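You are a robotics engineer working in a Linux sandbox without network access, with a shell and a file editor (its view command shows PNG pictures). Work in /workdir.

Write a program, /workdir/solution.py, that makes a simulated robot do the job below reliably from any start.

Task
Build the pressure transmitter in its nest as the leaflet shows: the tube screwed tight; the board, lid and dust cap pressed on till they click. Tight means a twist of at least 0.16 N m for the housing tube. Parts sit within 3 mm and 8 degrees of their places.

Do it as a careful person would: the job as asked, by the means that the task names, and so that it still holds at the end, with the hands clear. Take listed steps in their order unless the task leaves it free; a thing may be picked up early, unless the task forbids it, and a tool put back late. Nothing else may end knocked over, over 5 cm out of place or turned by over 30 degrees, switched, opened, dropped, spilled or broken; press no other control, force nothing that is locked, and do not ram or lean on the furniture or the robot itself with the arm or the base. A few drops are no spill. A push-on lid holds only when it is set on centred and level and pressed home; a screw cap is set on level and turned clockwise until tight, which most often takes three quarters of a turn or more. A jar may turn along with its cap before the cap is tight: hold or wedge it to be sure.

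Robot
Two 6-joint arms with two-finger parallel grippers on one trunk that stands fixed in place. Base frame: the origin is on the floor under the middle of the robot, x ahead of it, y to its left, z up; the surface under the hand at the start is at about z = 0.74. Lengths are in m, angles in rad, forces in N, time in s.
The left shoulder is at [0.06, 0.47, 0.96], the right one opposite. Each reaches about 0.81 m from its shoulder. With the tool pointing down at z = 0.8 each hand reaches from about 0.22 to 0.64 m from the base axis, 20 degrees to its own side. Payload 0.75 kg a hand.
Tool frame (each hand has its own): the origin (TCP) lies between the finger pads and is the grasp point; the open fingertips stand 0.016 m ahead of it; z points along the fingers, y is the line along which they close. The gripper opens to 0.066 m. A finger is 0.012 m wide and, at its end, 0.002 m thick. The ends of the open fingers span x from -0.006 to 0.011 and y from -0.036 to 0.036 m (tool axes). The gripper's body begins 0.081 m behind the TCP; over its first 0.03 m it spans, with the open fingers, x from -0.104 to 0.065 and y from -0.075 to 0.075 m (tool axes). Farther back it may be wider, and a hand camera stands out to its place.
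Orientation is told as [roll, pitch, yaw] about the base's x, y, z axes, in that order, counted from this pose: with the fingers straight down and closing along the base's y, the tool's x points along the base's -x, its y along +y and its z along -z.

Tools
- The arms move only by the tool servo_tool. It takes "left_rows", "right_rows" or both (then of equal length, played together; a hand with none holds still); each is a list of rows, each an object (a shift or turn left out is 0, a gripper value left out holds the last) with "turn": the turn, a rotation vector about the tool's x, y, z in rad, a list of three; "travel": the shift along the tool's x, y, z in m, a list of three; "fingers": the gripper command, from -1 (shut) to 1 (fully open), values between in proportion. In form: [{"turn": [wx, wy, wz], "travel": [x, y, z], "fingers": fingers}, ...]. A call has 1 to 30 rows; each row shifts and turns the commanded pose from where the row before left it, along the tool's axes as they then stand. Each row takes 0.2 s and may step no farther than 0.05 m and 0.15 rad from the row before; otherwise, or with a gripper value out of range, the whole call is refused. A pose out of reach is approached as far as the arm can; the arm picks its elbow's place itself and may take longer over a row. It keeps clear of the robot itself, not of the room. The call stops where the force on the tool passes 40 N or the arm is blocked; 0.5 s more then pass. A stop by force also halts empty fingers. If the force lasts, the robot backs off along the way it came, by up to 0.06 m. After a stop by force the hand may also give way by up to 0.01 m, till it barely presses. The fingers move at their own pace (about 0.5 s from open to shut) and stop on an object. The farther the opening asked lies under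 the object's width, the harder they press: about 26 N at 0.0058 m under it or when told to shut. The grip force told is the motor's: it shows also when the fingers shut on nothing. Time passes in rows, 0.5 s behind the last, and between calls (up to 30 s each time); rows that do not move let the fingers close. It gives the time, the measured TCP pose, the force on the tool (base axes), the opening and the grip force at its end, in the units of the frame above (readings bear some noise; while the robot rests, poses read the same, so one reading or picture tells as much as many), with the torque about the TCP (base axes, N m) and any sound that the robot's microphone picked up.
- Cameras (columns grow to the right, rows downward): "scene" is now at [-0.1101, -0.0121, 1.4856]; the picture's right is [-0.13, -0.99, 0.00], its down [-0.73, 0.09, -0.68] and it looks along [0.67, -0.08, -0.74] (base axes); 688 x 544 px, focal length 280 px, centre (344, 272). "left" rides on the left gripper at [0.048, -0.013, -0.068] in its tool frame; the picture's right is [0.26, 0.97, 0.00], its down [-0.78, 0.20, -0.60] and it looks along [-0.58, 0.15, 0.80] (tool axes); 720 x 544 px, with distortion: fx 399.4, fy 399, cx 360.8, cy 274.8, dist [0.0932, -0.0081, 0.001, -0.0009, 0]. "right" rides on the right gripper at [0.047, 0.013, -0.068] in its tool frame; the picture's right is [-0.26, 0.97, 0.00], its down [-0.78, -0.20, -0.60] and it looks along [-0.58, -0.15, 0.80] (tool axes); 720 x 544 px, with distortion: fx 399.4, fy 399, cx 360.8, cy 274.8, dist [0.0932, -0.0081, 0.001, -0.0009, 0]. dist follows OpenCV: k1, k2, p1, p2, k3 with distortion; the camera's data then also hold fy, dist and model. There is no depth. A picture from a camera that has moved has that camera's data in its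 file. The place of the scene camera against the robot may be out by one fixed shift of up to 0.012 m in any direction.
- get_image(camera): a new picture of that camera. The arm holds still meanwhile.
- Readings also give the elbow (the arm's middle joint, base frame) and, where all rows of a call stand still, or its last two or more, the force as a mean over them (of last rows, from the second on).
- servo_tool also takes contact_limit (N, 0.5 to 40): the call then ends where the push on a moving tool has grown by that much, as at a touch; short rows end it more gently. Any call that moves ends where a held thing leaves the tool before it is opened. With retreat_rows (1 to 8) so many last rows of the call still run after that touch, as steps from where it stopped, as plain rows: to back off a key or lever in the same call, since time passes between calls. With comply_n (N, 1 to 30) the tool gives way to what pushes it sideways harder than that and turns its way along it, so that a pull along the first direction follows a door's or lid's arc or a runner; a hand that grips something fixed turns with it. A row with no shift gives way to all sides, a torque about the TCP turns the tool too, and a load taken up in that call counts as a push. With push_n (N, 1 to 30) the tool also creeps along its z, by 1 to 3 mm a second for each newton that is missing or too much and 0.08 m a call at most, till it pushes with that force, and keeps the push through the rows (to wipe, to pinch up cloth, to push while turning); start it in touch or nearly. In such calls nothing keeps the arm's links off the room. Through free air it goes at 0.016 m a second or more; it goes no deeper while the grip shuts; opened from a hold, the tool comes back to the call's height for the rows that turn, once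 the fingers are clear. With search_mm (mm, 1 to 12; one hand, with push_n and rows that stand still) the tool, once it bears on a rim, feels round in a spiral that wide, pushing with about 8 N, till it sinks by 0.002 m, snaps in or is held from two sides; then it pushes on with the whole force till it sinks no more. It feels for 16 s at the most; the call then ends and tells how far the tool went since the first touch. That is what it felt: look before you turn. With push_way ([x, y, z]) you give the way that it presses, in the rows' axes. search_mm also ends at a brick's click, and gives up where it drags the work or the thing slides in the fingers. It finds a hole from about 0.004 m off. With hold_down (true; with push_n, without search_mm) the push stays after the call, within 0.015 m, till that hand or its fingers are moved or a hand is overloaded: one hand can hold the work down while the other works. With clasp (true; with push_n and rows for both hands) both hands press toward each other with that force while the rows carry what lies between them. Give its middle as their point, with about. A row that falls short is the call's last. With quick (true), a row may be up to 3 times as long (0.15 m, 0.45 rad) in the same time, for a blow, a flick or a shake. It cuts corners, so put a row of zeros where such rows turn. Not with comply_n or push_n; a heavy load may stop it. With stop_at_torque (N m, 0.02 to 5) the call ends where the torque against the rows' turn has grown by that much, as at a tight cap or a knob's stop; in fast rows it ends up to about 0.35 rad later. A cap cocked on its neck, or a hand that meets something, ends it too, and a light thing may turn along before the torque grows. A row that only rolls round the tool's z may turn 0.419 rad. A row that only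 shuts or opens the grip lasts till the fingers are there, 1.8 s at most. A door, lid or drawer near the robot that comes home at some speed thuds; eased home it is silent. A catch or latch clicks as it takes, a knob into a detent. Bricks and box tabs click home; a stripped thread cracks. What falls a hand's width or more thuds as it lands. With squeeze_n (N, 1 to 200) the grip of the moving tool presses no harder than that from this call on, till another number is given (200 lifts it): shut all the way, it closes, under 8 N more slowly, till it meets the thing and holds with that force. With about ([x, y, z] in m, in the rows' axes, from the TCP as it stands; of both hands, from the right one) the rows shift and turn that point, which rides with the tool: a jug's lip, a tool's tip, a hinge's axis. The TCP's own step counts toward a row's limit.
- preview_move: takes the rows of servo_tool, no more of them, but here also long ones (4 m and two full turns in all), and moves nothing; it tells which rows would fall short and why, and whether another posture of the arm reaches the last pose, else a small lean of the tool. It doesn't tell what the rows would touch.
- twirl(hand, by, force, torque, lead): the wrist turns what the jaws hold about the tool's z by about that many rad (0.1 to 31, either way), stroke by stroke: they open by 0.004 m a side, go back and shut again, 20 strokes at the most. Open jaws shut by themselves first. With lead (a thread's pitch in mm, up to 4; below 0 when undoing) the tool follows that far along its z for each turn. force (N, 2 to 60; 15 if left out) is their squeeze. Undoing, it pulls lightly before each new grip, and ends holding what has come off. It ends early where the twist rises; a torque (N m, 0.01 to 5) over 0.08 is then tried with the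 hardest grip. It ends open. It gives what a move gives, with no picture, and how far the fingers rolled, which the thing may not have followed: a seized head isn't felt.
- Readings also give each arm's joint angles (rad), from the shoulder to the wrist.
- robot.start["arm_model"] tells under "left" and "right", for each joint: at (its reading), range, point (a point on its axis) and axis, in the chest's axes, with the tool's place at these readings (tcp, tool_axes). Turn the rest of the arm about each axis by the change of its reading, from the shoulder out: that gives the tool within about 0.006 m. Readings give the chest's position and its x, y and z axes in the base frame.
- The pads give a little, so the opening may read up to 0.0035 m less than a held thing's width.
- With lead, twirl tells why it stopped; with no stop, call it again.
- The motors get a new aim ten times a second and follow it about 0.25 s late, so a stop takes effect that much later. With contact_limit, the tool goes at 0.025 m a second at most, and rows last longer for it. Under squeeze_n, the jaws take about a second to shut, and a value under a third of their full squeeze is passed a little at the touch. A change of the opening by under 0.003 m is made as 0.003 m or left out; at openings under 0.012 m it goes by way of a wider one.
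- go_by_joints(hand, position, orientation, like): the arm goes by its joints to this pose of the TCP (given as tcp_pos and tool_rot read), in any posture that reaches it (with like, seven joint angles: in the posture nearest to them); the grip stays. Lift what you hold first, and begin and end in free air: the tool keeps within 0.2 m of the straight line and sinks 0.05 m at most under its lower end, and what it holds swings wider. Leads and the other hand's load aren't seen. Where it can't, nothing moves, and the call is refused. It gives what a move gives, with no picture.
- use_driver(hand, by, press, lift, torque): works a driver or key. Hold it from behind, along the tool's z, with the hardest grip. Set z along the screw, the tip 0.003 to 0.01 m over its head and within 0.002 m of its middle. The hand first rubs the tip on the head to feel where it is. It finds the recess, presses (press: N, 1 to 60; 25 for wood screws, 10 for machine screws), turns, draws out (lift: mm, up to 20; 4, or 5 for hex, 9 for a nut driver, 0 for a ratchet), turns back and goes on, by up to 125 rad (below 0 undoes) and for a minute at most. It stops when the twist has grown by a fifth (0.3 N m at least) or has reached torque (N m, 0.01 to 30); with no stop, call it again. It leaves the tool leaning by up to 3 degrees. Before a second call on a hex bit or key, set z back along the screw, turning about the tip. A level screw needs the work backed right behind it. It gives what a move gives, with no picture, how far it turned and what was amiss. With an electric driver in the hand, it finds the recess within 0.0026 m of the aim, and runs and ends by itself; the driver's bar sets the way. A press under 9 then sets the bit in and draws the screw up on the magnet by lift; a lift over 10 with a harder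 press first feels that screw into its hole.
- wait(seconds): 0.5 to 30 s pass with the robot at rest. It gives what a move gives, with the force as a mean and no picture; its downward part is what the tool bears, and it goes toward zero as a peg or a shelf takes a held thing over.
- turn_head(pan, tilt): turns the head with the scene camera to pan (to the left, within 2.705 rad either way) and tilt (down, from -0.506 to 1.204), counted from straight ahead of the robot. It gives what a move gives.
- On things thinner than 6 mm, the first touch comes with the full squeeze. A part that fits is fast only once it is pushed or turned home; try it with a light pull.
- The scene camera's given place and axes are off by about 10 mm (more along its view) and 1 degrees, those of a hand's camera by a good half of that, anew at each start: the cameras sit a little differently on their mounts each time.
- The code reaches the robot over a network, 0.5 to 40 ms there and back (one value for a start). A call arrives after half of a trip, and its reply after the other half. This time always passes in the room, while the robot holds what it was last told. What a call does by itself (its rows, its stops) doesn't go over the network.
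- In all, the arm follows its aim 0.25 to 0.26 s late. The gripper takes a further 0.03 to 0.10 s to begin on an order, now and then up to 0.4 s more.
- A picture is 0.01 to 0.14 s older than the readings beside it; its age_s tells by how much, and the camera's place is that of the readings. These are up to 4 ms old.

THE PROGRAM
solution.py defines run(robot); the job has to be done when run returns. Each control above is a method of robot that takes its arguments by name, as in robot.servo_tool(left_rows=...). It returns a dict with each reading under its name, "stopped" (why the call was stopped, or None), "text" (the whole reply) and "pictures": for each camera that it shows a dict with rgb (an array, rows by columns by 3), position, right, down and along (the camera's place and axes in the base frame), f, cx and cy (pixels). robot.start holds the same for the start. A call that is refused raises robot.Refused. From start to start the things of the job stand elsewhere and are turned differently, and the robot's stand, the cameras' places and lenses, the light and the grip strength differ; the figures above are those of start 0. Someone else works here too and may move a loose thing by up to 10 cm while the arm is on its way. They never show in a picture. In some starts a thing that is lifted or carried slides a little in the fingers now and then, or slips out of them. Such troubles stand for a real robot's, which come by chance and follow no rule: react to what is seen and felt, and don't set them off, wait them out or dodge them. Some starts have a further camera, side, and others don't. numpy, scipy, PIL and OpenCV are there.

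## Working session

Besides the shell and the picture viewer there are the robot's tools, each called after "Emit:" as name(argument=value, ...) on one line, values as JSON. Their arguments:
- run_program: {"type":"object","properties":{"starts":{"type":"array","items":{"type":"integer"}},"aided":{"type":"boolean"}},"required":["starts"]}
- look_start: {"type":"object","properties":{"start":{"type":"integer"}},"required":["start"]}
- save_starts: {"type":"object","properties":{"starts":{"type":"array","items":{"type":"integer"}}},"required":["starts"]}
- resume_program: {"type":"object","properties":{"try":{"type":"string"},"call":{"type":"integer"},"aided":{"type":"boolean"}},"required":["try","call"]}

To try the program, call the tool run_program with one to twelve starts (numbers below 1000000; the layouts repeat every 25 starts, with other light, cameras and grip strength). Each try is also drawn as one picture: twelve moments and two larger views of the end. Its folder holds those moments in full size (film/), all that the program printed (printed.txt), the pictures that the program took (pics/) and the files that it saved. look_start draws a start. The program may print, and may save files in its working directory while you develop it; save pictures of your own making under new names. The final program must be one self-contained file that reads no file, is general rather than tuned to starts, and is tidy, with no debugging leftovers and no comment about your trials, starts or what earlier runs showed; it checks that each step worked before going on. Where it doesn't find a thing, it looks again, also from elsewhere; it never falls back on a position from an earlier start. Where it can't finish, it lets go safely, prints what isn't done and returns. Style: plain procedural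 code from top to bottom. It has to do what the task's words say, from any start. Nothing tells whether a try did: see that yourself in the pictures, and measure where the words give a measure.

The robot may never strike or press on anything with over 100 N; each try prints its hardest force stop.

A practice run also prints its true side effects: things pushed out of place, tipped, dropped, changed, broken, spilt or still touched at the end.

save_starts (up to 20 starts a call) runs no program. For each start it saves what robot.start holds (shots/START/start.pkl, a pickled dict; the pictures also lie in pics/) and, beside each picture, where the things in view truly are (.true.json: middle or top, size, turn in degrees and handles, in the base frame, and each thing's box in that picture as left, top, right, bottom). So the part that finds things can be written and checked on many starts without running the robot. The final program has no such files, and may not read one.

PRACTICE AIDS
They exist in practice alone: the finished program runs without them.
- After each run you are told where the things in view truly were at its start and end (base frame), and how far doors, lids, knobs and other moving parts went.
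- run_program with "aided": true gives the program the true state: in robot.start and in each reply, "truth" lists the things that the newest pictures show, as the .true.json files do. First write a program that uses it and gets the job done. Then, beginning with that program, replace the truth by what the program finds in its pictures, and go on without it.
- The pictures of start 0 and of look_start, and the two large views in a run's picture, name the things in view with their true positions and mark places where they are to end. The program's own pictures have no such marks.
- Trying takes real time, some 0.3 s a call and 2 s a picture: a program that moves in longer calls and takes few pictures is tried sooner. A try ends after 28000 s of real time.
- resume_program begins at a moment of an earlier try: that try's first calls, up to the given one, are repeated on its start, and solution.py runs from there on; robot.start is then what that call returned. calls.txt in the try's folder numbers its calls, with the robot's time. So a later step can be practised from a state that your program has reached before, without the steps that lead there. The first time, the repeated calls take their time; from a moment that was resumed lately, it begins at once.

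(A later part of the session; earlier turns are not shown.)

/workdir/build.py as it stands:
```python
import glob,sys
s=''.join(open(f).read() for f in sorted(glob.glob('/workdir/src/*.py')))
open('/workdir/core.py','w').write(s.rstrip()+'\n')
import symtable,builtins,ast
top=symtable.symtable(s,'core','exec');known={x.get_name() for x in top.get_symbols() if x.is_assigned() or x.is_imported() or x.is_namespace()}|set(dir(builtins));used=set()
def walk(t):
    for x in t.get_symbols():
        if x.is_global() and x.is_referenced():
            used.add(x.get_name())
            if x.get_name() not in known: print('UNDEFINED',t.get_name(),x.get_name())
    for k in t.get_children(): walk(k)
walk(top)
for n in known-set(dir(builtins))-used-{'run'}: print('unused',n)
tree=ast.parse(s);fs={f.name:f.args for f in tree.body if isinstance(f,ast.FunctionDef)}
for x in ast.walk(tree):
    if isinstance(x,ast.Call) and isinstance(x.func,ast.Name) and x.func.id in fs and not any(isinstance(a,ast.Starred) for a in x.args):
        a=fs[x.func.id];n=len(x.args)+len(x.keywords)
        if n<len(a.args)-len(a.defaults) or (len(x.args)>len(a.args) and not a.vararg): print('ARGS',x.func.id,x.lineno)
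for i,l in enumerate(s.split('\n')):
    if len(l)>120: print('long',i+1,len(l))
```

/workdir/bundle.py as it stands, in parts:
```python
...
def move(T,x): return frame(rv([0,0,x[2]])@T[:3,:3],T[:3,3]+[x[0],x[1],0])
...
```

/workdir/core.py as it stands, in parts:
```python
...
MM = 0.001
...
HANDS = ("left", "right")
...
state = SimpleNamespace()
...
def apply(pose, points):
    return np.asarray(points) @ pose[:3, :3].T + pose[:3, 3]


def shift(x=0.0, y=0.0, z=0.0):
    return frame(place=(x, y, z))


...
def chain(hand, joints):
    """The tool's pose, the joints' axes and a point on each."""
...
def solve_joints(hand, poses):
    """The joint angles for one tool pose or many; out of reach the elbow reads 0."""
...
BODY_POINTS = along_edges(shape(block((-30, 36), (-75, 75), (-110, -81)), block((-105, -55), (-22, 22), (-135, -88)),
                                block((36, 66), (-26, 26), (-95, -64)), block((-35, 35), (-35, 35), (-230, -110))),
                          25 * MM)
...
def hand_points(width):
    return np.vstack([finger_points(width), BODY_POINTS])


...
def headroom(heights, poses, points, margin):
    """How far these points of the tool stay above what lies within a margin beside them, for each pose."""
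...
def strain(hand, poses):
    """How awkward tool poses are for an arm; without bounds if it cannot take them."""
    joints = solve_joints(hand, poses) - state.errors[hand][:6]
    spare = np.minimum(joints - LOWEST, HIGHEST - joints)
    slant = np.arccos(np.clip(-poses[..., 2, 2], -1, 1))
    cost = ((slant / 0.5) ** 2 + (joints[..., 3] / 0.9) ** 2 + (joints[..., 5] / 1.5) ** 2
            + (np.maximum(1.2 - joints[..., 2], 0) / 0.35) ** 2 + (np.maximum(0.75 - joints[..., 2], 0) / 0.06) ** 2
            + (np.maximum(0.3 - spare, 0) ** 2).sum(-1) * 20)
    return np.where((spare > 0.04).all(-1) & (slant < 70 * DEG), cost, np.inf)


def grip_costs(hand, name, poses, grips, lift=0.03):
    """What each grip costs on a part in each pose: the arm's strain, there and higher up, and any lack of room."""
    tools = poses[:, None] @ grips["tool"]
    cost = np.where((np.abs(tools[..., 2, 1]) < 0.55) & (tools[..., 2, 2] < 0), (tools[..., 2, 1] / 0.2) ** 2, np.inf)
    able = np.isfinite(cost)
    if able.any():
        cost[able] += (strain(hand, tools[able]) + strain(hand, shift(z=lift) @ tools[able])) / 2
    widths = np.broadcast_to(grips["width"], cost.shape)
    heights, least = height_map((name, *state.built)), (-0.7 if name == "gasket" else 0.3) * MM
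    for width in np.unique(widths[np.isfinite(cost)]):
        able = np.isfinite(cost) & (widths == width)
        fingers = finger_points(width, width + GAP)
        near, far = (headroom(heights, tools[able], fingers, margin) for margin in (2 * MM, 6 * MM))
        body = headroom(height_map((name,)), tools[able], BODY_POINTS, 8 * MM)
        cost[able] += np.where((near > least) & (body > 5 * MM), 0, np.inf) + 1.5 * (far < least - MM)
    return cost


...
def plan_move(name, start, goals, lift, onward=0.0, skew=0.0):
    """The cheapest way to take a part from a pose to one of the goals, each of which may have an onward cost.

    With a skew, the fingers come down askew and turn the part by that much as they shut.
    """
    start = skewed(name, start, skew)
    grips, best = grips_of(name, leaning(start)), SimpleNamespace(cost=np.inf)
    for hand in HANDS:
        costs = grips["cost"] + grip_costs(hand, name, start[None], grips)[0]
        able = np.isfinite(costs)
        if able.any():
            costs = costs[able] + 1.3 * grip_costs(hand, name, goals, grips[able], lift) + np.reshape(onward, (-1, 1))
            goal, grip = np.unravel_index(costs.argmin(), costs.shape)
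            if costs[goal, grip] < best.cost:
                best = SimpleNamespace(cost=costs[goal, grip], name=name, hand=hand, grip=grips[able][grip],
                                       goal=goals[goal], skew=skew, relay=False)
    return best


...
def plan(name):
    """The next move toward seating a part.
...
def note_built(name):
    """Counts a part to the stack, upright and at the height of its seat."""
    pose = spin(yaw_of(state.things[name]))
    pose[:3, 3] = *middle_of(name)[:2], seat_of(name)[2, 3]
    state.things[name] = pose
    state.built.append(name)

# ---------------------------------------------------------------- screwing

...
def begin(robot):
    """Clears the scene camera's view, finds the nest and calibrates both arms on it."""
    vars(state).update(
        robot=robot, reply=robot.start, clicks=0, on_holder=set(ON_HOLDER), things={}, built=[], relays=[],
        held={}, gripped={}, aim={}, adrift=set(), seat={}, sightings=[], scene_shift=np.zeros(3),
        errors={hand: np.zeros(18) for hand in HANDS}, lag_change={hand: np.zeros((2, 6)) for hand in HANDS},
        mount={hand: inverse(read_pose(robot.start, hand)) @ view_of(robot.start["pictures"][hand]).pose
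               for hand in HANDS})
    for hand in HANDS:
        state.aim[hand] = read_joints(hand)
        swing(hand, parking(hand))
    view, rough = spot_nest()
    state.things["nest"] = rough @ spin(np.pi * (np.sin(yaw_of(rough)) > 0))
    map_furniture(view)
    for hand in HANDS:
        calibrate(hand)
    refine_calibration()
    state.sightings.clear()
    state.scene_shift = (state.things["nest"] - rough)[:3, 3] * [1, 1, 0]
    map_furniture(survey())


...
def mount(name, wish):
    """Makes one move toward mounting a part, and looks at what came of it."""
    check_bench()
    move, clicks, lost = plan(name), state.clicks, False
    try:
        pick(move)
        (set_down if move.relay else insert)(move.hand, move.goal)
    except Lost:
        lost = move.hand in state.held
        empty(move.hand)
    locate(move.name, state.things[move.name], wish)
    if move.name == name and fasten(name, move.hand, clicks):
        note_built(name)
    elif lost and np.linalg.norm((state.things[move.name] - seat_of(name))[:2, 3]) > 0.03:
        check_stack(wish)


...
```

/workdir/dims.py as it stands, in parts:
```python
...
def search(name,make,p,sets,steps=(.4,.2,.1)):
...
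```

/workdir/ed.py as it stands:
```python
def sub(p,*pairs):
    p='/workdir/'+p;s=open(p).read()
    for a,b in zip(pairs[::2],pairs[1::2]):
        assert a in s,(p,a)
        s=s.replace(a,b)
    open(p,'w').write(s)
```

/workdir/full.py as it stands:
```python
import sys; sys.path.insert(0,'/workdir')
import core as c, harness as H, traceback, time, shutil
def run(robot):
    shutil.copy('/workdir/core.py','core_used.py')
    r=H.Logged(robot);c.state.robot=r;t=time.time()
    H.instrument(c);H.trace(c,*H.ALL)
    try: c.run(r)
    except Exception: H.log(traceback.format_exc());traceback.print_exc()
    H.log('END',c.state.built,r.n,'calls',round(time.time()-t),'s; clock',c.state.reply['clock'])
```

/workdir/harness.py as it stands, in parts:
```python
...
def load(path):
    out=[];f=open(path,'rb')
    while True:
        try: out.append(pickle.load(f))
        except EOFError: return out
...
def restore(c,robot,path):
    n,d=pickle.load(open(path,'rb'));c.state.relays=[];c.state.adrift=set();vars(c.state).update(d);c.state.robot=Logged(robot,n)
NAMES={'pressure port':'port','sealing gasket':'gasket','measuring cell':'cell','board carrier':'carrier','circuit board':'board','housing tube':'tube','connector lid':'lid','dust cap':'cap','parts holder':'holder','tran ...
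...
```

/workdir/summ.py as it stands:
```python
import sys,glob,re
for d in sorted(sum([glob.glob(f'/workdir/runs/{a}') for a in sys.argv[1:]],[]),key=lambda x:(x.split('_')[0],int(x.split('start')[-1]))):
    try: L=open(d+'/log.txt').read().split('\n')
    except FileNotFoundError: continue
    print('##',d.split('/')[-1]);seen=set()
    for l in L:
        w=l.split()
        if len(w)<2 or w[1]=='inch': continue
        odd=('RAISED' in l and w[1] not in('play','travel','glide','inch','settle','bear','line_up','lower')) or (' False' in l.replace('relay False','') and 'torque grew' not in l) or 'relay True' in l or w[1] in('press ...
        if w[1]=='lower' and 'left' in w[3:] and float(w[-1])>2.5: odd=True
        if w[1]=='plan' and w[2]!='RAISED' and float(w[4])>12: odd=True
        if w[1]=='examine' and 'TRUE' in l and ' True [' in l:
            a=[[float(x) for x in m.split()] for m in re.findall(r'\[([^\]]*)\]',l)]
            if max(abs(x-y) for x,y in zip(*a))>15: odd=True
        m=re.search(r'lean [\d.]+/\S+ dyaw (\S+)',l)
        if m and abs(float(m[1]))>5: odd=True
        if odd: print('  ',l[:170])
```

```bash
cd /workdir && cat > t28.py <<'E'
import pickle,re,numpy as np, core as c
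np.set_printoptions(precision=3,suppress=True,linewidth=200)
out=pickle.load(open('runs/050_start48/prev.pkl','rb'))
P=c.hand_points(c.OPEN)
for h,T,d,t in out:
    m=re.search(r'row (\d): the arm would meet.*?short by ([\d.]+) m and ([\d.]+)',t)
    if m:
        C=c.shift(z=float(m[2]))@T
        p=c.apply(C,P);dd=np.hypot(np.maximum(p[:,0]-0.174,0),np.maximum(p[:,2]-0.84,0))
        _,_,pts=c.chain(h,c.solve_joints(h,C))
        print(h[0],m[1],m[2],m[3],'tcp',C[:3,3],'z',C[:3,2],'x',C[:3,0],'wrist',pts[3],'d %.3f'%dd.min(),P[dd.argmin()])
E
python3 t28.py
```

```text
l 2 0.026 0.0 tcp [0.216 0.169 0.82 ] z [-0.327  0.307 -0.894] x [-0.651  0.612  0.449] wrist [0.281 0.107 0.999] d 0.000 [ 0.021 -0.047 -0.012]
r 2 0.032 0.0 tcp [ 0.206 -0.278  0.816] z [ 0.005  0.001 -1.   ] x [-0.959 -0.283 -0.005] wrist [ 0.205 -0.279  1.016] d 0.000 [ 0.024  0.037 -0.02 ]
l 2 0.05 0.0 tcp [0.218 0.03  0.842] z [-0.038  0.113 -0.993] x [-0.317  0.941  0.12 ] wrist [0.225 0.008 1.04 ] d 0.001 [ 0.011 -0.041  0.005]
r 2 0.008 0.0 tcp [ 0.229 -0.183  0.806] z [ 0.031  0.028 -0.999] x [-0.74  -0.671 -0.042] wrist [ 0.223 -0.189  1.006] d 0.000 [ 0.027  0.054 -0.027]
r 2 0.009 0.0 tcp [0.21  0.003 0.824] z [ 0.339 -0.089 -0.936] x [-0.906  0.238 -0.351] wrist [0.142 0.021 1.011] d 0.000 [ 0.024 -0.037 -0.02 ]
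l 2 0.045 0.0 tcp [0.2   0.13  0.855] z [-0.045  0.054 -0.998] x [-0.633  0.771  0.07 ] wrist [0.209 0.12  1.054] d 0.000 [ 0.009 -0.033  0.018]
r 2 0.056 0.0 tcp [0.211 0.096 0.848] z [-0.419  0.662 -0.622] x [-0.333  0.525  0.783] wrist [ 0.295 -0.036  0.973] d 0.000 [ 0.004 -0.035  0.017]
r 2 0.025 0.0 tcp [ 0.223 -0.192  0.834] z [ 0.068 -0.334 -0.94 ] x [-0.188  0.921 -0.341] wrist [ 0.21  -0.126  1.022] d 0.000 [ 0.021 -0.047 -0.012]
l 2 0.035 0.0 tcp [0.222 0.171 0.831] z [-0.045 -0.529 -0.847] x [-0.071 -0.844  0.531] wrist [0.231 0.277 1.   ] d 0.000 [-0.015  0.051 -0.02 ]
r 2 0.027 0.0 tcp [ 0.236 -0.347  0.8  ] z [ 0.004 -0.222 -0.975] x [-0.017  0.975 -0.222] wrist [ 0.235 -0.302  0.995] d 0.000 [ 0.033 -0.061 -0.042]
l 2 0.033 0.0 tcp [0.217 0.16  0.838] z [-0.164 -0.323 -0.932] x [-0.422 -0.831  0.363] wrist [0.25  0.225 1.024] d 0.001 [0.015 0.042 0.003]
r 2 0.055 0.0 tcp [0.206 0.117 0.849] z [-0.426  0.636 -0.644] x [-0.358  0.535  0.765] wrist [ 0.291 -0.01   0.978] d 0.000 [-0.002 -0.033  0.017]
l 2 0.068 0.0 tcp [ 0.206 -0.004  0.851] z [-0.    -0.003 -1.   ] x [-0.054 -0.999  0.003] wrist [ 0.206 -0.003  1.051] d 0.000 [0.009 0.033 0.018]
r 2 0.034 0.0 tcp [ 0.228 -0.173  0.819] z [-0.01  -0.017 -1.   ] x [-0.508 -0.861  0.02 ] wrist [ 0.23  -0.17   1.019] d 0.000 [ 0.024  0.051 -0.02 ]
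l 2 0.043 0.0 tcp [0.212 0.292 0.848] z [ 0.083 -0.127 -0.988] x [-0.539  0.828 -0.152] wrist [0.196 0.317 1.046] d 0.001 [ 0.012 -0.038  0.01 ]
l 2 0.012 0.0 tcp [ 0.228 -0.014  0.794] z [-0.  0. -1.] x [-0.85   0.527  0.   ] wrist [ 0.228 -0.014  0.994] d 0.000 [ 0.03  -0.058 -0.035]
r 2 0.03 0.0 tcp [0.201 0.115 0.848] z [-0.493  0.562 -0.664] x [-0.438  0.499  0.747] wrist [0.3   0.003 0.981] d 0.000 [-0.002 -0.033  0.017]
r 2 0.048 0.0 tcp [ 0.208 -0.022  0.845] z [-0.491 -0.304 -0.816] x [-0.694 -0.43   0.578] wrist [0.306 0.039 1.009] d 0.001 [0.009 0.035 0.018]
r 2 0.036 0.0 tcp [0.205 0.109 0.853] z [-0.106  0.294 -0.95 ] x [-0.323  0.893  0.313] wrist [0.227 0.05  1.043] d 0.000 [ 0.009 -0.033  0.018]
l 2 0.061 0.0 tcp [0.21  0.132 0.855] z [ 0.004  0.224 -0.975] x [0.019 0.974 0.224] wrist [0.209 0.087 1.05 ] d 0.001 [-0.002 -0.035  0.017]
r 2 0.006 0.0 tcp [ 0.229 -0.209  0.772] z [-0.238 -0.544 -0.805] x [-0.323 -0.737  0.594] wrist [ 0.277 -0.101  0.933] d 0.000 [ 0.036  0.065 -0.05 ]
r 2 0.039 0.0 tcp [ 0.217 -0.319  0.84 ] z [-0.004  0.137 -0.991] x [ 0.027 -0.99  -0.137] wrist [ 0.218 -0.347  1.038] d 0.001 [ 0.012  0.044 -0.002]
r 2 0.022 0.0 tcp [ 0.206 -0.195  0.821] z [ 0.072  0.02  -0.997] x [-0.959 -0.273 -0.075] wrist [ 0.192 -0.199  1.02 ] d 0.000 [ 0.024  0.037 -0.02 ]
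l 2 0.025 0.0 tcp [ 0.251 -0.203  0.789] z [-0.031 -0.721 -0.693] x [-0.029 -0.692  0.721] wrist [ 0.258 -0.059  0.928] d 0.005 [-0.008  0.075 -0.081]
r 2 0.079 0.0 tcp [0.209 0.03  0.853] z [-0.005 -0.033 -0.999] x [-0.138 -0.99   0.033] wrist [0.21  0.037 1.053] d 0.000 [0.009 0.035 0.018]
r 2 0.026 0.0 tcp [ 0.234 -0.135  0.814] z [ 0.034  0.272 -0.962] x [-0.12  -0.954 -0.275] wrist [ 0.227 -0.19   1.006] d 0.000 [ 0.03   0.058 -0.035]
l 2 0.046 0.0 tcp [ 0.213 -0.048  0.848] z [ 0.095 -0.185 -0.978] x [-0.446  0.87  -0.208] wrist [ 0.194 -0.011  1.044] d 0.001 [ 0.012 -0.038  0.01 ]
r 2 0.047 0.0 tcp [ 0.221 -0.116  0.827] z [-0.009 -0.011 -1.   ] x [-0.636 -0.771  0.015] wrist [ 0.223 -0.114  1.027] d 0.000 [ 0.021  0.047 -0.012]
l 2 0.034 0.0 tcp [0.212 0.145 0.831] z [-0.243 -0.177 -0.954] x [-0.771 -0.562  0.301] wrist [0.261 0.18  1.022] d 0.001 [ 0.018  0.044 -0.005]
l 2 0.006 0.0 tcp [0.227 0.002 0.822] z [ 0.     0.283 -0.959] x [0.001 0.959 0.283] wrist [ 0.227 -0.055  1.014] d 0.002 [-0.015 -0.051 -0.02 ]
l 2 0.057 0.0 tcp [0.205 0.176 0.854] z [-0.009 -0.023 -1.   ] x [-0.354 -0.935  0.025] wrist [0.207 0.181 1.054] d 0.000 [0.009 0.033 0.018]
l 2 0.053 0.0 tcp [0.224 0.147 0.834] z [ 0.053 -0.158 -0.986] x [-0.312  0.935 -0.167] wrist [0.213 0.179 1.031] d 0.000 [ 0.013 -0.047 -0.009]
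r 2 0.068 0.0 tcp [ 0.219 -0.125  0.836] z [ 0.003  0.152 -0.988] x [0.022 0.988 0.152] wrist [ 0.218 -0.155  1.034] d 0.000 [-0.01  -0.044 -0.005]
l 2 0.052 0.0 tcp [0.201 0.095 0.855] z [ 0.053  0.324 -0.945] x [-0.152 -0.932 -0.328] wrist [0.191 0.031 1.044] d 0.000 [0.009 0.033 0.018]
l 2 0.011 0.0 tcp [0.242 0.041 0.791] z [ 0.023  0.119 -0.993] x [-0.187 -0.975 -0.121] wrist [0.237 0.017 0.989] d 0.000 [ 0.036  0.065 -0.05 ]
r 2 0.05 0.0 tcp [ 0.208 -0.29   0.853] z [-0.002  0.007 -1.   ] x [-0.276  0.961  0.007] wrist [ 0.208 -0.292  1.053] d 0.000 [ 0.009 -0.033  0.018]
l 2 0.03 0.0 tcp [0.216 0.164 0.842] z [-0.074  0.519 -0.852] x [-0.121  0.843  0.524] wrist [0.231 0.06  1.013] d 0.001 [ 0.005 -0.041  0.004]
l 2 0.026 0.0 tcp [0.224 0.327 0.83 ] z [ 0.018  0.122 -0.992] x [-0.147 -0.981 -0.124] wrist [0.22  0.302 1.028] d 0.000 [ 0.021  0.047 -0.012]
r 2 0.003 0.0 tcp [ 0.241 -0.127  0.799] z [ 0.033  0.128 -0.991] x [-0.245 -0.96  -0.132] wrist [ 0.234 -0.152  0.997] d 0.000 [ 0.033  0.061 -0.042]
l 2 0.031 0.0 tcp [0.237 0.097 0.792] z [-0.051 -0.115 -0.992] x [-0.402 -0.907  0.126] wrist [0.247 0.12  0.991] d 0.000 [ 0.03   0.058 -0.035]
r 2 0.05 0.0 tcp [ 0.213 -0.066  0.852] z [-0.025 -0.129 -0.991] x [-0.185 -0.974  0.132] wrist [ 0.218 -0.04   1.05 ] d 0.001 [0.002 0.038 0.011]
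l 2 0.03 0.0 tcp [0.22  0.129 0.832] z [-0.125 -0.322 -0.939] x [-0.339 -0.875  0.345] wrist [0.244 0.193 1.02 ] d 0.001 [ 0.012  0.044 -0.002]
l 2 0.014 0.0 tcp [0.216 0.118 0.805] z [ 0.009  0.004 -1.   ] x [-0.921 -0.389 -0.01 ] wrist [0.214 0.117 1.005] d 0.000 [ 0.03   0.038 -0.035]
r 2 0.008 0.0 tcp [ 0.242 -0.109  0.792] z [ 0.035 -0.045 -0.998] x [-0.607  0.792 -0.057] wrist [ 0.235 -0.1    0.992] d 0.000 [ 0.036 -0.065 -0.05 ]
r 2 0.04 0.0 tcp [ 0.203 -0.256  0.854] z [-0.031  0.14  -0.99 ] x [-0.212  0.967  0.143] wrist [ 0.209 -0.284  1.052] d 0.000 [ 0.009 -0.033  0.018]
l 2 0.051 0.0 tcp [0.205 0.196 0.851] z [-0.544  0.538 -0.644] x [-0.458  0.453  0.765] wrist [0.314 0.088 0.98 ] d 0.000 [-0.002 -0.033  0.017]
l 2 0.046 0.0 tcp [ 0.212 -0.082  0.843] z [-0.368 -0.337 -0.866] x [-0.639 -0.585  0.499] wrist [ 0.286 -0.015  1.017] d 0.001 [0.012 0.038 0.01 ]
r 2 0.02 0.0 tcp [0.224 0.115 0.824] z [-0.121  0.353 -0.928] x [-0.3    0.878  0.373] wrist [0.248 0.044 1.009] d 0.002 [ 0.013 -0.047 -0.009]
r 2 0.066 0.0 tcp [ 0.202 -0.23   0.854] z [-0.075 -0.465 -0.882] x [-0.141 -0.871  0.471] wrist [ 0.217 -0.137  1.03 ] d 0.000 [-0.002  0.033  0.017]
l 2 0.075 0.0 tcp [0.2   0.203 0.855] z [ 0.03   0.021 -0.999] x [-0.821 -0.57  -0.036] wrist [0.194 0.199 1.055] d 0.000 [0.009 0.035 0.018]
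l 2 0.022 0.0 tcp [ 0.234 -0.025  0.795] z [-0.049  0.061 -0.997] x [-0.621  0.78   0.078] wrist [ 0.243 -0.037  0.994] d 0.000 [ 0.03  -0.058 -0.035]
```

```bash
cd /workdir && cat src/45_colour.py | sed -n 95,140p; python3 - <<'E'
from ed import sub
sub('src/70_plan.py','''            + (np.maximum(0.3 - spare, 0) ** 2).sum(-1) * 20)
''','''            + (np.maximum(0.3 - spare, 0) ** 2).sum(-1) * 20
            + sum(3 * np.exp(-((joints - failed) ** 2).sum(-1) / 0.3 ** 2) for failed in state.failures[hand]))
''','''    """How awkward tool poses are for an arm; without bounds if it cannot take them."""''',
'''    """How awkward tool poses are for an arm; without bounds if it cannot take them. Postures that failed count more."""''',
'''        cost[able] += np.where((near > least) & (body > 5 * MM), 0, np.inf) + 1.5 * (far < least - MM)
''','''        cramped = headroom(state.furniture, tools[able], BODY_POINTS, 24 * MM) < 15 * MM
        cost[able] += np.where((near > least) & (body > 5 * MM), 0, np.inf) + 1.5 * (far < least - MM) + 5 * cramped
''','''                best = SimpleNamespace(cost=costs[goal, grip], name=name, hand=hand, grip=grips[able][grip],
                                       goal=goals[goal], skew=skew, relay=False)''','''                best = SimpleNamespace(cost=costs[goal, grip], name=name, hand=hand, grip=grips[able][grip],
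                                       start=start, goal=goals[goal], skew=skew, relay=False)''')
sub('src/90_run.py','''        lost = move.hand in state.held
''','''        lost = move.hand in state.held
        tool = (move.goal if lost else move.start) @ move.grip["tool"]
        state.failures[move.hand].append(solve_joints(move.hand, tool) - state.errors[move.hand][:6])
''','''        errors={hand: np.zeros(18) for hand in HANDS},''','''        failures={hand: [] for hand in HANDS},
        errors={hand: np.zeros(18) for hand in HANDS},''')
sub('src/82_insert.py','''    state.built.append(name)
''','''    state.built.append(name)
    state.failures = {hand: [] for hand in HANDS}
''')
sub('harness.py','c.state.adrift=set();','c.state.adrift=set();c.state.failures={h:[] for h in c.HANDS};')
E
python3 build.py; python3 - <<'E'
import core as c, pickle, numpy as np, time
np.set_printoptions(precision=2,suppress=True)
n,d=pickle.load(open('/workdir/runs/049_start48/ck_board.pkl','rb'));vars(c.state).update(d);c.state.failures={h:[] for h in c.HANDS}
t=time.time();r=c.plan('tube');print(time.time()-t,r.name,r.cost,r.hand,r.relay,c.solve_joints(r.hand,r.start@r.grip['tool']),c.solve_joints(r.hand,r.goal@r.grip['tool']))
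E
```

```text
    view.pose = shift(*state.scene_shift) @ view.pose
    view.masks = colour_masks(view)
    scale = view.focal[0] / 0.95
    other = cv2.medianBlur((view.masks["mat"] == 0).astype(np.uint8), 5)
    labels = cv2.connectedComponents(cv2.morphologyEx(other, cv2.MORPH_OPEN, disc_of(0.04 * scale, 1)))[1]
    large = np.bincount(labels.ravel()) > (0.25 * scale) ** 2
    view.bench = 1 - cv2.dilate(((labels > 0) & large[labels]).astype(np.float32), disc_of(0.006 * scale, 1))
    return view


def map_furniture(view):
    """All that hides the far part of the mat counts as standing there; from its foot it rises like the leaflet."""
    free = from_above(view, [view.bench], MAP_CORNER, CELL, MAP_SIZE, BENCH)[0] > 0.5
    free[:int(0.55 / CELL)] = True
    depth = cv2.distanceTransform((~free).astype(np.uint8), cv2.DIST_L2, 5) * CELL
    state.furniture = np.where(free, 0, np.minimum(0.08 + 2.7 * depth, 0.28)).astype(np.float32)
    state.furniture[:int(PLATE_FRONT / CELL)] = PLATE_HEIGHT


def spot_in_scene(view, name, leans):
    return spot(view, name, np.array([0.47, 0, 0]), np.array([0.29, 0.63]), 3 * MM, leans, 3)


def aimed(hand, point, distance, slant, swivel, roll):
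    """The tool pose from which a hand's camera has a point in its middle, this far beyond the fingers."""
    tool = slanted(bearing(hand, point) + swivel * DEG, slant * DEG) @ spin(roll * DEG)
    tool[:3, 3] = point - tool[:3, :3] @ apply(state.mount[hand], [0, 0, 0.084 + distance])
    return tool


def go_to_see(hand, point, distance, slant, swivel=0, roll=0, floor=0.0, sees=None):
    """Goes to the safe viewpoint that is nearest to the wished one (and that passes a test, if one is given)."""
    changes = sorted(itertools.product((0, 0.025, 0.05, 0.09, 0.14), (0, -10, 10, -20, 20, 30),
                                       (0, -15, 15, -30, 30, -50, 50)),
                     key=lambda c: c[0] / 0.025 + abs(c[1]) / 9 + abs(c[2]) / 16)
    poses = np.array([aimed(hand, point, distance + d, slant + s, swivel + w, roll) for d, s, w in changes])
    heights = height_map(beside=OTHER[hand], floor=floor)
    if opening(hand) < OPEN - 3 * MM:
        set_fingers(hand, OPEN)
    safe = reachable(hand, poses) & (headroom(heights, poses, moving_points(hand), 15 * MM) > 12 * MM)
    for pose in itertools.islice(filter(sees or (lambda _: True), poses[safe]), 3):
        if travel(hand, pose):
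            return True
    return False
0.5101771354675293 tube 10.406051795823174 left False [-1.2   0.92  1.25  0.76  0.59 -1.25] [-1.13  0.86  1.28  1.17  0.91  1.28]
```

```bash
cd /workdir && python3 - <<'E'
from ed import sub
sub('src/70_plan.py','''    """How awkward tool poses are for an arm; without bounds if it cannot take them. Postures that failed count more."""''','''    """How awkward tool poses are for an arm: more near postures that failed, and without bounds out of reach."""''')
E
python3 build.py; cp full.py solution.py
```

```text
(no output)
```

Emit:
run_program(starts=[48,50,51,52,53,54,55,56,57,58,59,60], aided=true)

```text
start 48: the program ran to its end; ended at 962 s after 659 calls; force stops 0; side effects: none; picture: runs/051_start48/film.png
truly, at the start (base frame, m): pressure port middle [0.427, 0.084, 0.766], turned -110.0 degrees; sealing gasket middle [0.428, 0.221, 0.772], turned -76.0 degrees; measuring cell middle [0.481, -0.117, 0.747], turned -12.0 degrees; board carrier middle [0.553, 0.344, 0.752], turned -37.0 degrees; circuit board middle [0.436, 0.187, 0.781], turned -76.0 degrees; housing tube middle [0.356, -0.08, 0.761], turned 151.0 degrees; connector lid middle [0.384, 0.011, 0.754], turned -158.0 degrees; dust cap middle [0.355, -0.178, 0.748], turned -141.0 degrees; parts holder middle [0.426, 0.23, 0.757], turned -76.0 degrees; transmitter leaflet middle [0.699, -0.107, 0.873], turned -92.0 degrees
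truly, at the end (base frame, m): pressure port middle [0.45, 0.0, 0.777], turned -152.0 degrees; housing tube middle [0.45, 0.0, 0.825], turned 179.0 degrees; connector lid middle [0.45, 0.0, 0.873], turned -158.0 degrees; dust cap middle [0.45, 0.0, 0.883], turned -115.0 degrees; parts holder middle [0.426, 0.23, 0.757], turned -76.0 degrees
The transmitter is built.

start 50: the program ran to its end; ended at 1016 s after 717 calls; force stops 0; side effects: none; picture: runs/051_start50/film.png
truly, at the start (base frame, m): pressure port middle [0.354, 0.103, 0.766], turned 108.0 degrees; sealing gasket middle [0.497, 0.217, 0.772], turned -84.0 degrees; measuring cell middle [0.35, 0.226, 0.747], turned -161.0 degrees; board carrier middle [0.388, -0.038, 0.752], turned 143.0 degrees; circuit board middle [0.501, 0.182, 0.781], turned -84.0 degrees; housing tube middle [0.398, -0.266, 0.761], turned 33.0 degrees; connector lid middle [0.479, -0.174, 0.754], turned -147.0 degrees; dust cap middle [0.555, -0.16, 0.748], turned -34.0 degrees; parts holder middle [0.496, 0.227, 0.757], turned -84.0 degrees; transmitter leaflet middle [0.748, -0.083, 0.873], turned -85.0 degrees
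truly, at the end (base frame, m): pressure port middle [0.45, 0.0, 0.777], turned 88.0 degrees; housing tube middle [0.45, 0.0, 0.825], turned -73.0 degrees; connector lid middle [0.45, 0.0, 0.873], turned -130.0 degrees; dust cap middle [0.45, 0.0, 0.883], turned -33.0 degrees; parts holder middle [0.498, 0.227, 0.757], turned -83.0 degrees
The transmitter is built.

start 51: the program ran to its end; ended at 1043 s after 736 calls; force stops 0; side effects: none; picture: runs/051_start51/film.png
truly, at the start (base frame, m): pressure port middle [0.543, 0.083, 0.766], turned -62.0 degrees; sealing gasket middle [0.438, 0.134, 0.772], turned -91.0 degrees; measuring cell middle [0.451, 0.256, 0.747], turned -76.0 degrees; board carrier middle [0.513, -0.044, 0.752], turned 55.0 degrees; circuit board middle [0.438, 0.099, 0.781], turned -91.0 degrees; housing tube middle [0.414, -0.259, 0.761], turned -66.0 degrees; connector lid middle [0.445, -0.16, 0.754], turned 113.0 degrees; dust cap middle [0.515, -0.115, 0.748], turned 138.0 degrees; parts holder middle [0.438, 0.144, 0.757], turned -91.0 degrees; transmitter leaflet middle [0.712, -0.105, 0.873], turned -88.0 degrees
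truly, at the end (base frame, m): pressure port middle [0.45, 0.0, 0.777], turned -151.0 degrees; housing tube middle [0.45, 0.0, 0.825], turned -67.0 degrees; connector lid middle [0.45, 0.0, 0.873], turned 113.0 degrees; dust cap middle [0.45, 0.0, 0.883], turned 146.0 degrees; parts holder middle [0.439, 0.144, 0.757], turned -90.0 degrees
The transmitter is built.

start 52: the program ran to its end; ended at 1052 s after 709 calls; force stops 0; side effects: none; picture: runs/051_start52/film.png
truly, at the start (base frame, m): pressure port middle [0.399, 0.102, 0.766], turned 15.0 degrees; sealing gasket middle [0.501, 0.256, 0.772], turned -81.0 degrees; measuring cell middle [0.607, 0.18, 0.747], turned -77.0 degrees; board carrier middle [0.558, 0.077, 0.752], turned 55.0 degrees; circuit board middle [0.507, 0.221, 0.781], turned -81.0 degrees; housing tube middle [0.565, -0.004, 0.761], turned -27.0 degrees; connector lid middle [0.518, -0.179, 0.754], turned 6.0 degrees; dust cap middle [0.447, -0.019, 0.748], turned -178.0 degrees; parts holder middle [0.5, 0.266, 0.757], turned -81.0 degrees
truly, at the end (base frame, m): pressure port middle [0.5, 0.1, 0.777], turned 28.0 degrees; housing tube middle [0.5, 0.1, 0.825], turned 88.0 degrees; connector lid middle [0.5, 0.1, 0.873], turned 94.0 degrees; dust cap middle [0.5, 0.1, 0.883], turned -179.0 degrees; parts holder middle [0.5, 0.266, 0.757], turned -80.0 degrees
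The transmitter is built.

start 53: the program ran to its end; ended at 1194 s after 796 calls; force stops 0; side effects: none; picture: runs/051_start53/film.png
truly, at the start (base frame, m): pressure port middle [0.434, 0.228, 0.766], turned 107.0 degrees; sealing gasket middle [0.327, 0.066, 0.772], turned -106.0 degrees; measuring cell middle [0.476, -0.009, 0.747], turned 17.0 degrees; board carrier middle [0.577, 0.052, 0.752], turned -95.0 degrees; circuit board middle [0.318, 0.032, 0.781], turned -106.0 degrees; housing tube middle [0.547, -0.25, 0.761], turned 15.0 degrees; connector lid middle [0.384, -0.267, 0.754], turned -139.0 degrees; dust cap middle [0.446, -0.287, 0.748], turned -92.0 degrees; parts holder middle [0.33, 0.076, 0.757], turned -106.0 degrees
truly, at the end (base frame, m): pressure port middle [0.45, -0.1, 0.777], turned 88.0 degrees; housing tube middle [0.45, -0.1, 0.825], turned 162.0 degrees; connector lid middle [0.45, -0.1, 0.873], turned -124.0 degrees; dust cap middle [0.45, -0.1, 0.883], turned -82.0 degrees; parts holder middle [0.329, 0.074, 0.757], turned -106.0 degrees
The transmitter is built.

start 54: the program ran to its end; ended at 1159 s after 805 calls; force stops 0; side effects: none; picture: runs/051_start54/film.png
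truly, at the start (base frame, m): pressure port middle [0.465, 0.311, 0.766], turned 5.0 degrees; sealing gasket middle [0.556, 0.26, 0.772], turned -84.0 degrees; measuring cell middle [0.65, 0.239, 0.747], turned 136.0 degrees; board carrier middle [0.558, 0.391, 0.752], turned -36.0 degrees; circuit board middle [0.559, 0.225, 0.781], turned -84.0 degrees; housing tube middle [0.474, 0.115, 0.761], turned -97.0 degrees; connector lid middle [0.375, -0.188, 0.754], turned 160.0 degrees; dust cap middle [0.607, -0.261, 0.748], turned -76.0 degrees; parts holder middle [0.555, 0.269, 0.757], turned -84.0 degrees
truly, at the end (base frame, m): pressure port middle [0.55, 0.05, 0.777], turned 149.0 degrees; housing tube middle [0.55, 0.05, 0.825], turned 109.0 degrees; connector lid middle [0.55, 0.05, 0.873], turned 177.0 degrees; dust cap middle [0.55, 0.05, 0.883], turned 1.0 degrees; parts holder middle [0.554, 0.27, 0.757], turned -85.0 degrees
The transmitter is built.

start 55: the program ran to its end; ended at 960 s after 634 calls; force stops 0; side effects: none; picture: runs/051_start55/film.png
truly, at the start (base frame, m): pressure port middle [0.561, 0.115, 0.766], turned 52.0 degrees; measuring cell middle [0.506, 0.235, 0.747], turned -155.0 degrees; board carrier middle [0.522, 0.305, 0.752], turned 88.0 degrees; circuit board middle [0.356, 0.133, 0.781], turned -100.0 degrees; housing tube middle [0.43, -0.073, 0.761], turned -108.0 degrees; connector lid middle [0.542, -0.104, 0.754], turned -63.0 degrees; dust cap middle [0.523, -0.25, 0.748], turned -11.0 degrees; parts holder middle [0.364, 0.178, 0.757], turned -100.0 degrees
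truly, at the end (base frame, m): pressure port middle [0.45, 0.05, 0.777], turned 28.0 degrees; housing tube middle [0.45, 0.05, 0.825], turned -161.0 degrees; connector lid middle [0.45, 0.05, 0.873], turned -48.0 degrees; dust cap middle [0.45, 0.05, 0.883], turned 18.0 degrees; parts holder middle [0.364, 0.178, 0.757], turned -99.0 degrees
The transmitter is built.

start 56: the program ran to its end; ended at 1029 s after 685 calls; force stops 1, the hardest at 40 N; side effects: none; picture: runs/051_start56/film.png
truly, at the start (base frame, m): pressure port middle [0.464, 0.131, 0.766], turned -159.0 degrees; sealing gasket middle [0.492, 0.24, 0.772], turned -73.0 degrees; measuring cell middle [0.589, 0.249, 0.747], turned 109.0 degrees; board carrier middle [0.558, 0.123, 0.752], turned -140.0 degrees; circuit board middle [0.502, 0.207, 0.781], turned -73.0 degrees; housing tube middle [0.436, -0.182, 0.761], turned -147.0 degrees; connector lid middle [0.55, -0.008, 0.754], turned -133.0 degrees; dust cap middle [0.299, 0.032, 0.748], turned -71.0 degrees; parts holder middle [0.489, 0.25, 0.757], turned -73.0 degrees; transmitter leaflet middle [0.757, 0.043, 0.873], turned -98.0 degrees
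truly, at the end (base frame, m): pressure port middle [0.45, 0.05, 0.777], turned 150.0 degrees; housing tube middle [0.45, 0.05, 0.825], turned -153.0 degrees; connector lid middle [0.45, 0.05, 0.873], turned -131.0 degrees; dust cap middle [0.45, 0.05, 0.883], turned -58.0 degrees; parts holder middle [0.49, 0.249, 0.757], turned -72.0 degrees
The transmitter is built.

start 57: the program ran to its end; ended at 1394 s after 968 calls; force stops 0; side effects: none; picture: runs/051_start57/film.png
truly, at the start (base frame, m): pressure port middle [0.615, 0.15, 0.766], turned -97.0 degrees; sealing gasket middle [0.428, 0.161, 0.772], turned -119.0 degrees; measuring cell middle [0.417, 0.324, 0.747], turned -4.0 degrees; board carrier middle [0.52, 0.343, 0.752], turned -170.0 degrees; circuit board middle [0.411, 0.13, 0.781], turned -119.0 degrees; housing tube middle [0.601, -0.031, 0.761], turned 73.0 degrees; connector lid middle [0.515, -0.127, 0.754], turned -12.0 degrees; dust cap middle [0.31, -0.178, 0.748], turned 73.0 degrees; parts holder middle [0.433, 0.169, 0.757], turned -119.0 degrees
truly, at the end (base frame, m): pressure port middle [0.5, 0.0, 0.777], turned -151.0 degrees; housing tube middle [0.5, 0.0, 0.825], turned -87.0 degrees; connector lid middle [0.5, 0.0, 0.873], turned 3.0 degrees; dust cap middle [0.5, 0.0, 0.883], turned 121.0 degrees; parts holder middle [0.433, 0.169, 0.757], turned -119.0 degrees
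The transmitter is built.

start 58: the program ran to its end; ended at 1246 s after 852 calls; force stops 0; side effects: none; picture: runs/051_start58/film.png
truly, at the start (base frame, m): pressure port middle [0.251, 0.208, 0.764], turned 75.0 degrees; sealing gasket middle [0.379, 0.185, 0.772], turned -64.0 degrees; measuring cell middle [0.341, 0.02, 0.747], turned 51.0 degrees; board carrier middle [0.339, 0.33, 0.752], turned -67.0 degrees; circuit board middle [0.394, 0.153, 0.781], turned -64.0 degrees; housing tube middle [0.541, -0.104, 0.761], turned -55.0 degrees; connector lid middle [0.534, 0.01, 0.754], turned -133.0 degrees; dust cap middle [0.497, -0.198, 0.748], turned -172.0 degrees; parts holder middle [0.374, 0.194, 0.757], turned -64.0 degrees; transmitter leaflet middle [0.738, 0.064, 0.873], turned -81.0 degrees
truly, at the end (base frame, m): pressure port middle [0.45, 0.0, 0.777], turned -151.0 degrees; housing tube middle [0.45, 0.0, 0.825], turned 154.0 degrees; connector lid middle [0.45, 0.0, 0.873], turned -149.0 degrees; dust cap middle [0.45, 0.0, 0.883], turned -149.0 degrees; parts holder middle [0.375, 0.192, 0.757], turned -64.0 degrees
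The transmitter is built.

start 59: the program ran to its end; ended at 1172 s after 828 calls; force stops 0; side effects: none; picture: runs/051_start59/film.png
truly, at the start (base frame, m): pressure port middle [0.336, 0.283, 0.766], turned -59.0 degrees; sealing gasket middle [0.568, 0.359, 0.772], turned -61.0 degrees; measuring cell middle [0.603, 0.215, 0.747], turned 21.0 degrees; board carrier middle [0.459, 0.285, 0.752], turned 70.0 degrees; circuit board middle [0.584, 0.328, 0.781], turned -61.0 degrees; housing tube middle [0.492, 0.098, 0.761], turned 76.0 degrees; connector lid middle [0.487, -0.058, 0.754], turned 129.0 degrees; dust cap middle [0.449, -0.116, 0.748], turned 134.0 degrees; parts holder middle [0.563, 0.368, 0.757], turned -61.0 degrees
truly, at the end (base frame, m): pressure port middle [0.5, 0.2, 0.777], turned -92.0 degrees; housing tube middle [0.5, 0.2, 0.825], turned 84.0 degrees; connector lid middle [0.5, 0.2, 0.873], turned 143.0 degrees; dust cap middle [0.5, 0.2, 0.883], turned 177.0 degrees; parts holder middle [0.564, 0.368, 0.757], turned -61.0 degrees
The transmitter is built.

start 60: the program ran to its end; ended at 1149 s after 781 calls; force stops 0; side effects: none; picture: runs/051_start60/film.png
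truly, at the start (base frame, m): pressure port middle [0.56, 0.168, 0.766], turned -15.0 degrees; sealing gasket middle [0.471, 0.292, 0.772], turned -66.0 degrees; measuring cell middle [0.376, 0.083, 0.747], turned -26.0 degrees; board carrier middle [0.586, 0.069, 0.752], turned 56.0 degrees; circuit board middle [0.486, 0.26, 0.781], turned -66.0 degrees; housing tube middle [0.587, -0.164, 0.761], turned -130.0 degrees; connector lid middle [0.361, 0.144, 0.754], turned -175.0 degrees; dust cap middle [0.355, -0.178, 0.748], turned -100.0 degrees; parts holder middle [0.467, 0.301, 0.757], turned -66.0 degrees
truly, at the end (base frame, m): pressure port middle [0.5, 0.1, 0.777], turned -31.0 degrees; housing tube middle [0.5, 0.1, 0.825], turned -137.0 degrees; connector lid middle [0.5, 0.1, 0.873], turned -174.0 degrees; dust cap middle [0.5, 0.1, 0.883], turned -100.0 degrees; parts holder middle [0.467, 0.301, 0.757], turned -65.0 degrees
The transmitter is built.
```

```bash
cd /workdir && python3 summ.py '051*' | grep -v "fasten  False\|press_with_tips\|lean 9[01].* dyaw" | cut -c1-170
```

```text
## 051_start48
   END ['port', 'gasket', 'cell', 'carrier', 'board', 'tube', 'lid', 'cap'] 659 calls 1360 s; clock 962.4
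## 051_start50
   END ['port', 'gasket', 'cell', 'carrier', 'board', 'tube', 'lid', 'cap'] 717 calls 1451 s; clock 1016.1
## 051_start51
   END ['port', 'gasket', 'cell', 'carrier', 'board', 'tube', 'lid', 'cap'] 736 calls 1444 s; clock 1043.0
## 051_start52
   50 examine   lid False [486. 630. 761.] lean 61 TRUE [ 518 -179  754] yaw 6.0 tilt 0
   55 examine   lid False TRUE [ 518 -179  754] yaw 6.0 tilt 0
   59 find   lid True [ 529.73 -177.3   753.97] lean 0 TRUE [ 518 -179  754] yaw 6.0 tilt 0
   76 plan   tube cost 24.67 left relay True q [-0.8   1.13  0.85  0.47  0.51  2.46] [-0.97  0.74  1.67  0.7   1.19  0.7 ] w40 skew 0.00
   634 lower right  6 calls left 2.6
   END ['port', 'gasket', 'cell', 'carrier', 'board', 'tube', 'lid', 'cap'] 709 calls 1433 s; clock 1051.7
## 051_start53
   51 examine   port False [438.   234.   763.85] lean 143 TRUE [434 228 766] yaw 107.0 tilt 0
   56 examine   port False TRUE [434 228 766] yaw 107.0 tilt 0
   60 find   port True [432.42 232.66 763.12] lean 0 TRUE [434 228 766] yaw 107.0 tilt 0
   75 plan   port cost 1.40 left relay True q [-0.55  0.5   1.88 -0.07  0.56  0.25] [-1.11  0.96  0.96  0.02  1.01 -0.07] w41 skew 0.00
   275 plan   carrier cost 9.24 left relay True q [-0.74  1.03  1.01  0.33  0.64  2.53] [-1.08  0.94  1.18  0.62  0.98  1.46] w32 skew 0.00
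   418 lower right  9 calls left 6.2
   433 plan   tube cost 14.42 right relay True q [ 0.45  0.72  1.58 -0.17  0.44  0.32] [ 1.03  0.46  2.11 -0.81  0.49  1.75] w40 skew 0.00
   END ['port', 'gasket', 'cell', 'carrier', 'board', 'tube', 'lid', 'cap'] 796 calls 1654 s; clock 1193.9
## 051_start54
   343 lower left  6 calls left 9.7
   401 plan   tube cost 11.77 left relay True q [-0.69  0.94  1.07 -0.09  1.09  1.05] [-0.69  0.55  1.85 -0.05  0.65  0.4 ] w40 skew 0.00
   660 resight   lid False [ 380.99 -191.11  753.94] lean 0 TRUE [ 320 -139  755] yaw 162.0 tilt 0
   660 pick right RAISED Lost() w65.9
   END ['port', 'gasket', 'cell', 'carrier', 'board', 'tube', 'lid', 'cap'] 805 calls 1616 s; clock 1159.2
## 051_start55
   335 plan   tube cost 12.04 right relay False q [ 0.71  0.7   1.66  0.75  0.4  -1.18] [ 1.13  0.91  1.25 -1.42  0.74 -1.24] w40 skew 0.00
   END ['port', 'gasket', 'cell', 'carrier', 'board', 'tube', 'lid', 'cap'] 634 calls 1354 s; clock 960.0
## 051_start56
   50 examine   lid False [498. 615. 761.] lean 61 TRUE [550  -8 754] yaw -133.0 tilt 0
   55 examine   lid False TRUE [550  -8 754] yaw -133.0 tilt 0
   57 examine   lid False TRUE [550  -8 754] yaw -133.0 tilt 0
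   61 find   lid True [549.54  -6.89 753.91] lean 0 TRUE [550  -8 754] yaw -133.0 tilt 0
   361 plan   tube cost 11.24 right relay True q [0.65 0.75 1.45 0.01 1.03 0.07] [0.9  0.74 1.46 0.11 0.95 1.35] w40 skew 0.00
   613 play right False stopped in row 1 (right hand): the force on the tool passed its limit at 40 N (the readings are from after the stop); the commanded pose is now th
   613 bear right False (1,) z[433.1   35.8  828.46] F[-0.6, 0.4, -3.9] twist 0.04 w0.0
   END ['port', 'gasket', 'cell', 'carrier', 'board', 'tube', 'lid', 'cap'] 685 calls 1403 s; clock 1028.9
## 051_start57
   50 examine   port False [519.   630.   761.81] lean 110 TRUE [615 150 766] yaw -97.0 tilt 0
   55 examine   port False TRUE [615 150 766] yaw -97.0 tilt 0
   57 find   port True [622.29 149.42 765.29] lean 0 TRUE [615 150 766] yaw -97.0 tilt 0
   74 plan   port cost 13.73 left relay True q [-0.61  0.91  1.21  0.59  0.53  2.21] [-0.68  0.83  1.38 -0.09  1.56 -0.12] w41 skew 0.00
   443 plan   tube cost 32.68 right relay True q [0.6  1.12 0.88 0.56 0.48 1.98] [ 0.89  0.89  1.38 -0.59  1.42 -1.05] w40 skew 0.00
   504 insert right RAISED Lost() w0.0
   726 is_tight right False 
   739 is_tight right False 
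   752 is_tight right False 
   764 is_tight right False 
   778 is_tight right False 
   END ['port', 'gasket', 'cell', 'carrier', 'board', 'tube', 'lid', 'cap'] 968 calls 1878 s; clock 1394.3
## 051_start58
   port     [0.25 0.21 0.76] [ 2.6  -4.56 -1.66] lean 142.9/143 dyaw 156.5
   65 plan   port cost 30.17 left relay True q [-0.95  0.48  1.99 -0.    0.89  1.04] [-0.88  1.04  1.09 -1.02  0.96  1.81] w47 skew 0.00
   90 lower left  7 calls left 4.0
   100 plan   port cost 12.43 right relay True q [ 0.96  0.62  1.73  0.03  0.58 -0.12] [ 0.97  0.9   1.17 -0.02  1.36 -0.07] w47 skew 0.00
   136 plan   port cost 5.98 right relay True q [ 0.95  0.58  1.84  0.07  0.4  -0.15] [0.53 0.97 1.19 0.35 1.64 0.44] w47 skew 0.00
   507 plan   tube cost 17.69 right relay False q [0.43 1.03 0.99 0.67 1.07 1.02] [ 1.17  1.01  1.01 -1.13  1.25  1.92] w40 skew 0.00
   732 lower left  5 calls left 2.6
   END ['port', 'gasket', 'cell', 'carrier', 'board', 'tube', 'lid', 'cap'] 852 calls 1708 s; clock 1246.2
## 051_start59
   83 pick left RAISED Lost() w11.4
   404 plan   tube cost 11.64 left relay True q [-0.67  1.    0.94 -0.11  1.15  1.19] [-0.97  0.91  1.12 -0.01  1.    0.08] w40 skew 0.00
   447 lower left  12 calls left 3.0
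   END ['port', 'gasket', 'cell', 'carrier', 'board', 'tube', 'lid', 'cap'] 828 calls 1602 s; clock 1171.8
## 051_start60
   65 plan   carrier cost 3.95 left relay True q [-0.65  1.08  0.85  0.04  0.8  -0.1 ] [-0.96  0.77  1.48 -0.08  0.47  0.15] w32 skew 0.00
   259 resight   carrier False [379.38  -0.15 752.4 ] lean 0 TRUE [435 -35 752] yaw 21.0 tilt 0
   259 pick left RAISED Lost() w66.1
   461 lower right  47 calls left 3.8
   END ['port', 'gasket', 'cell', 'carrier', 'board', 'tube', 'lid', 'cap'] 781 calls 1648 s; clock 1149.0
```

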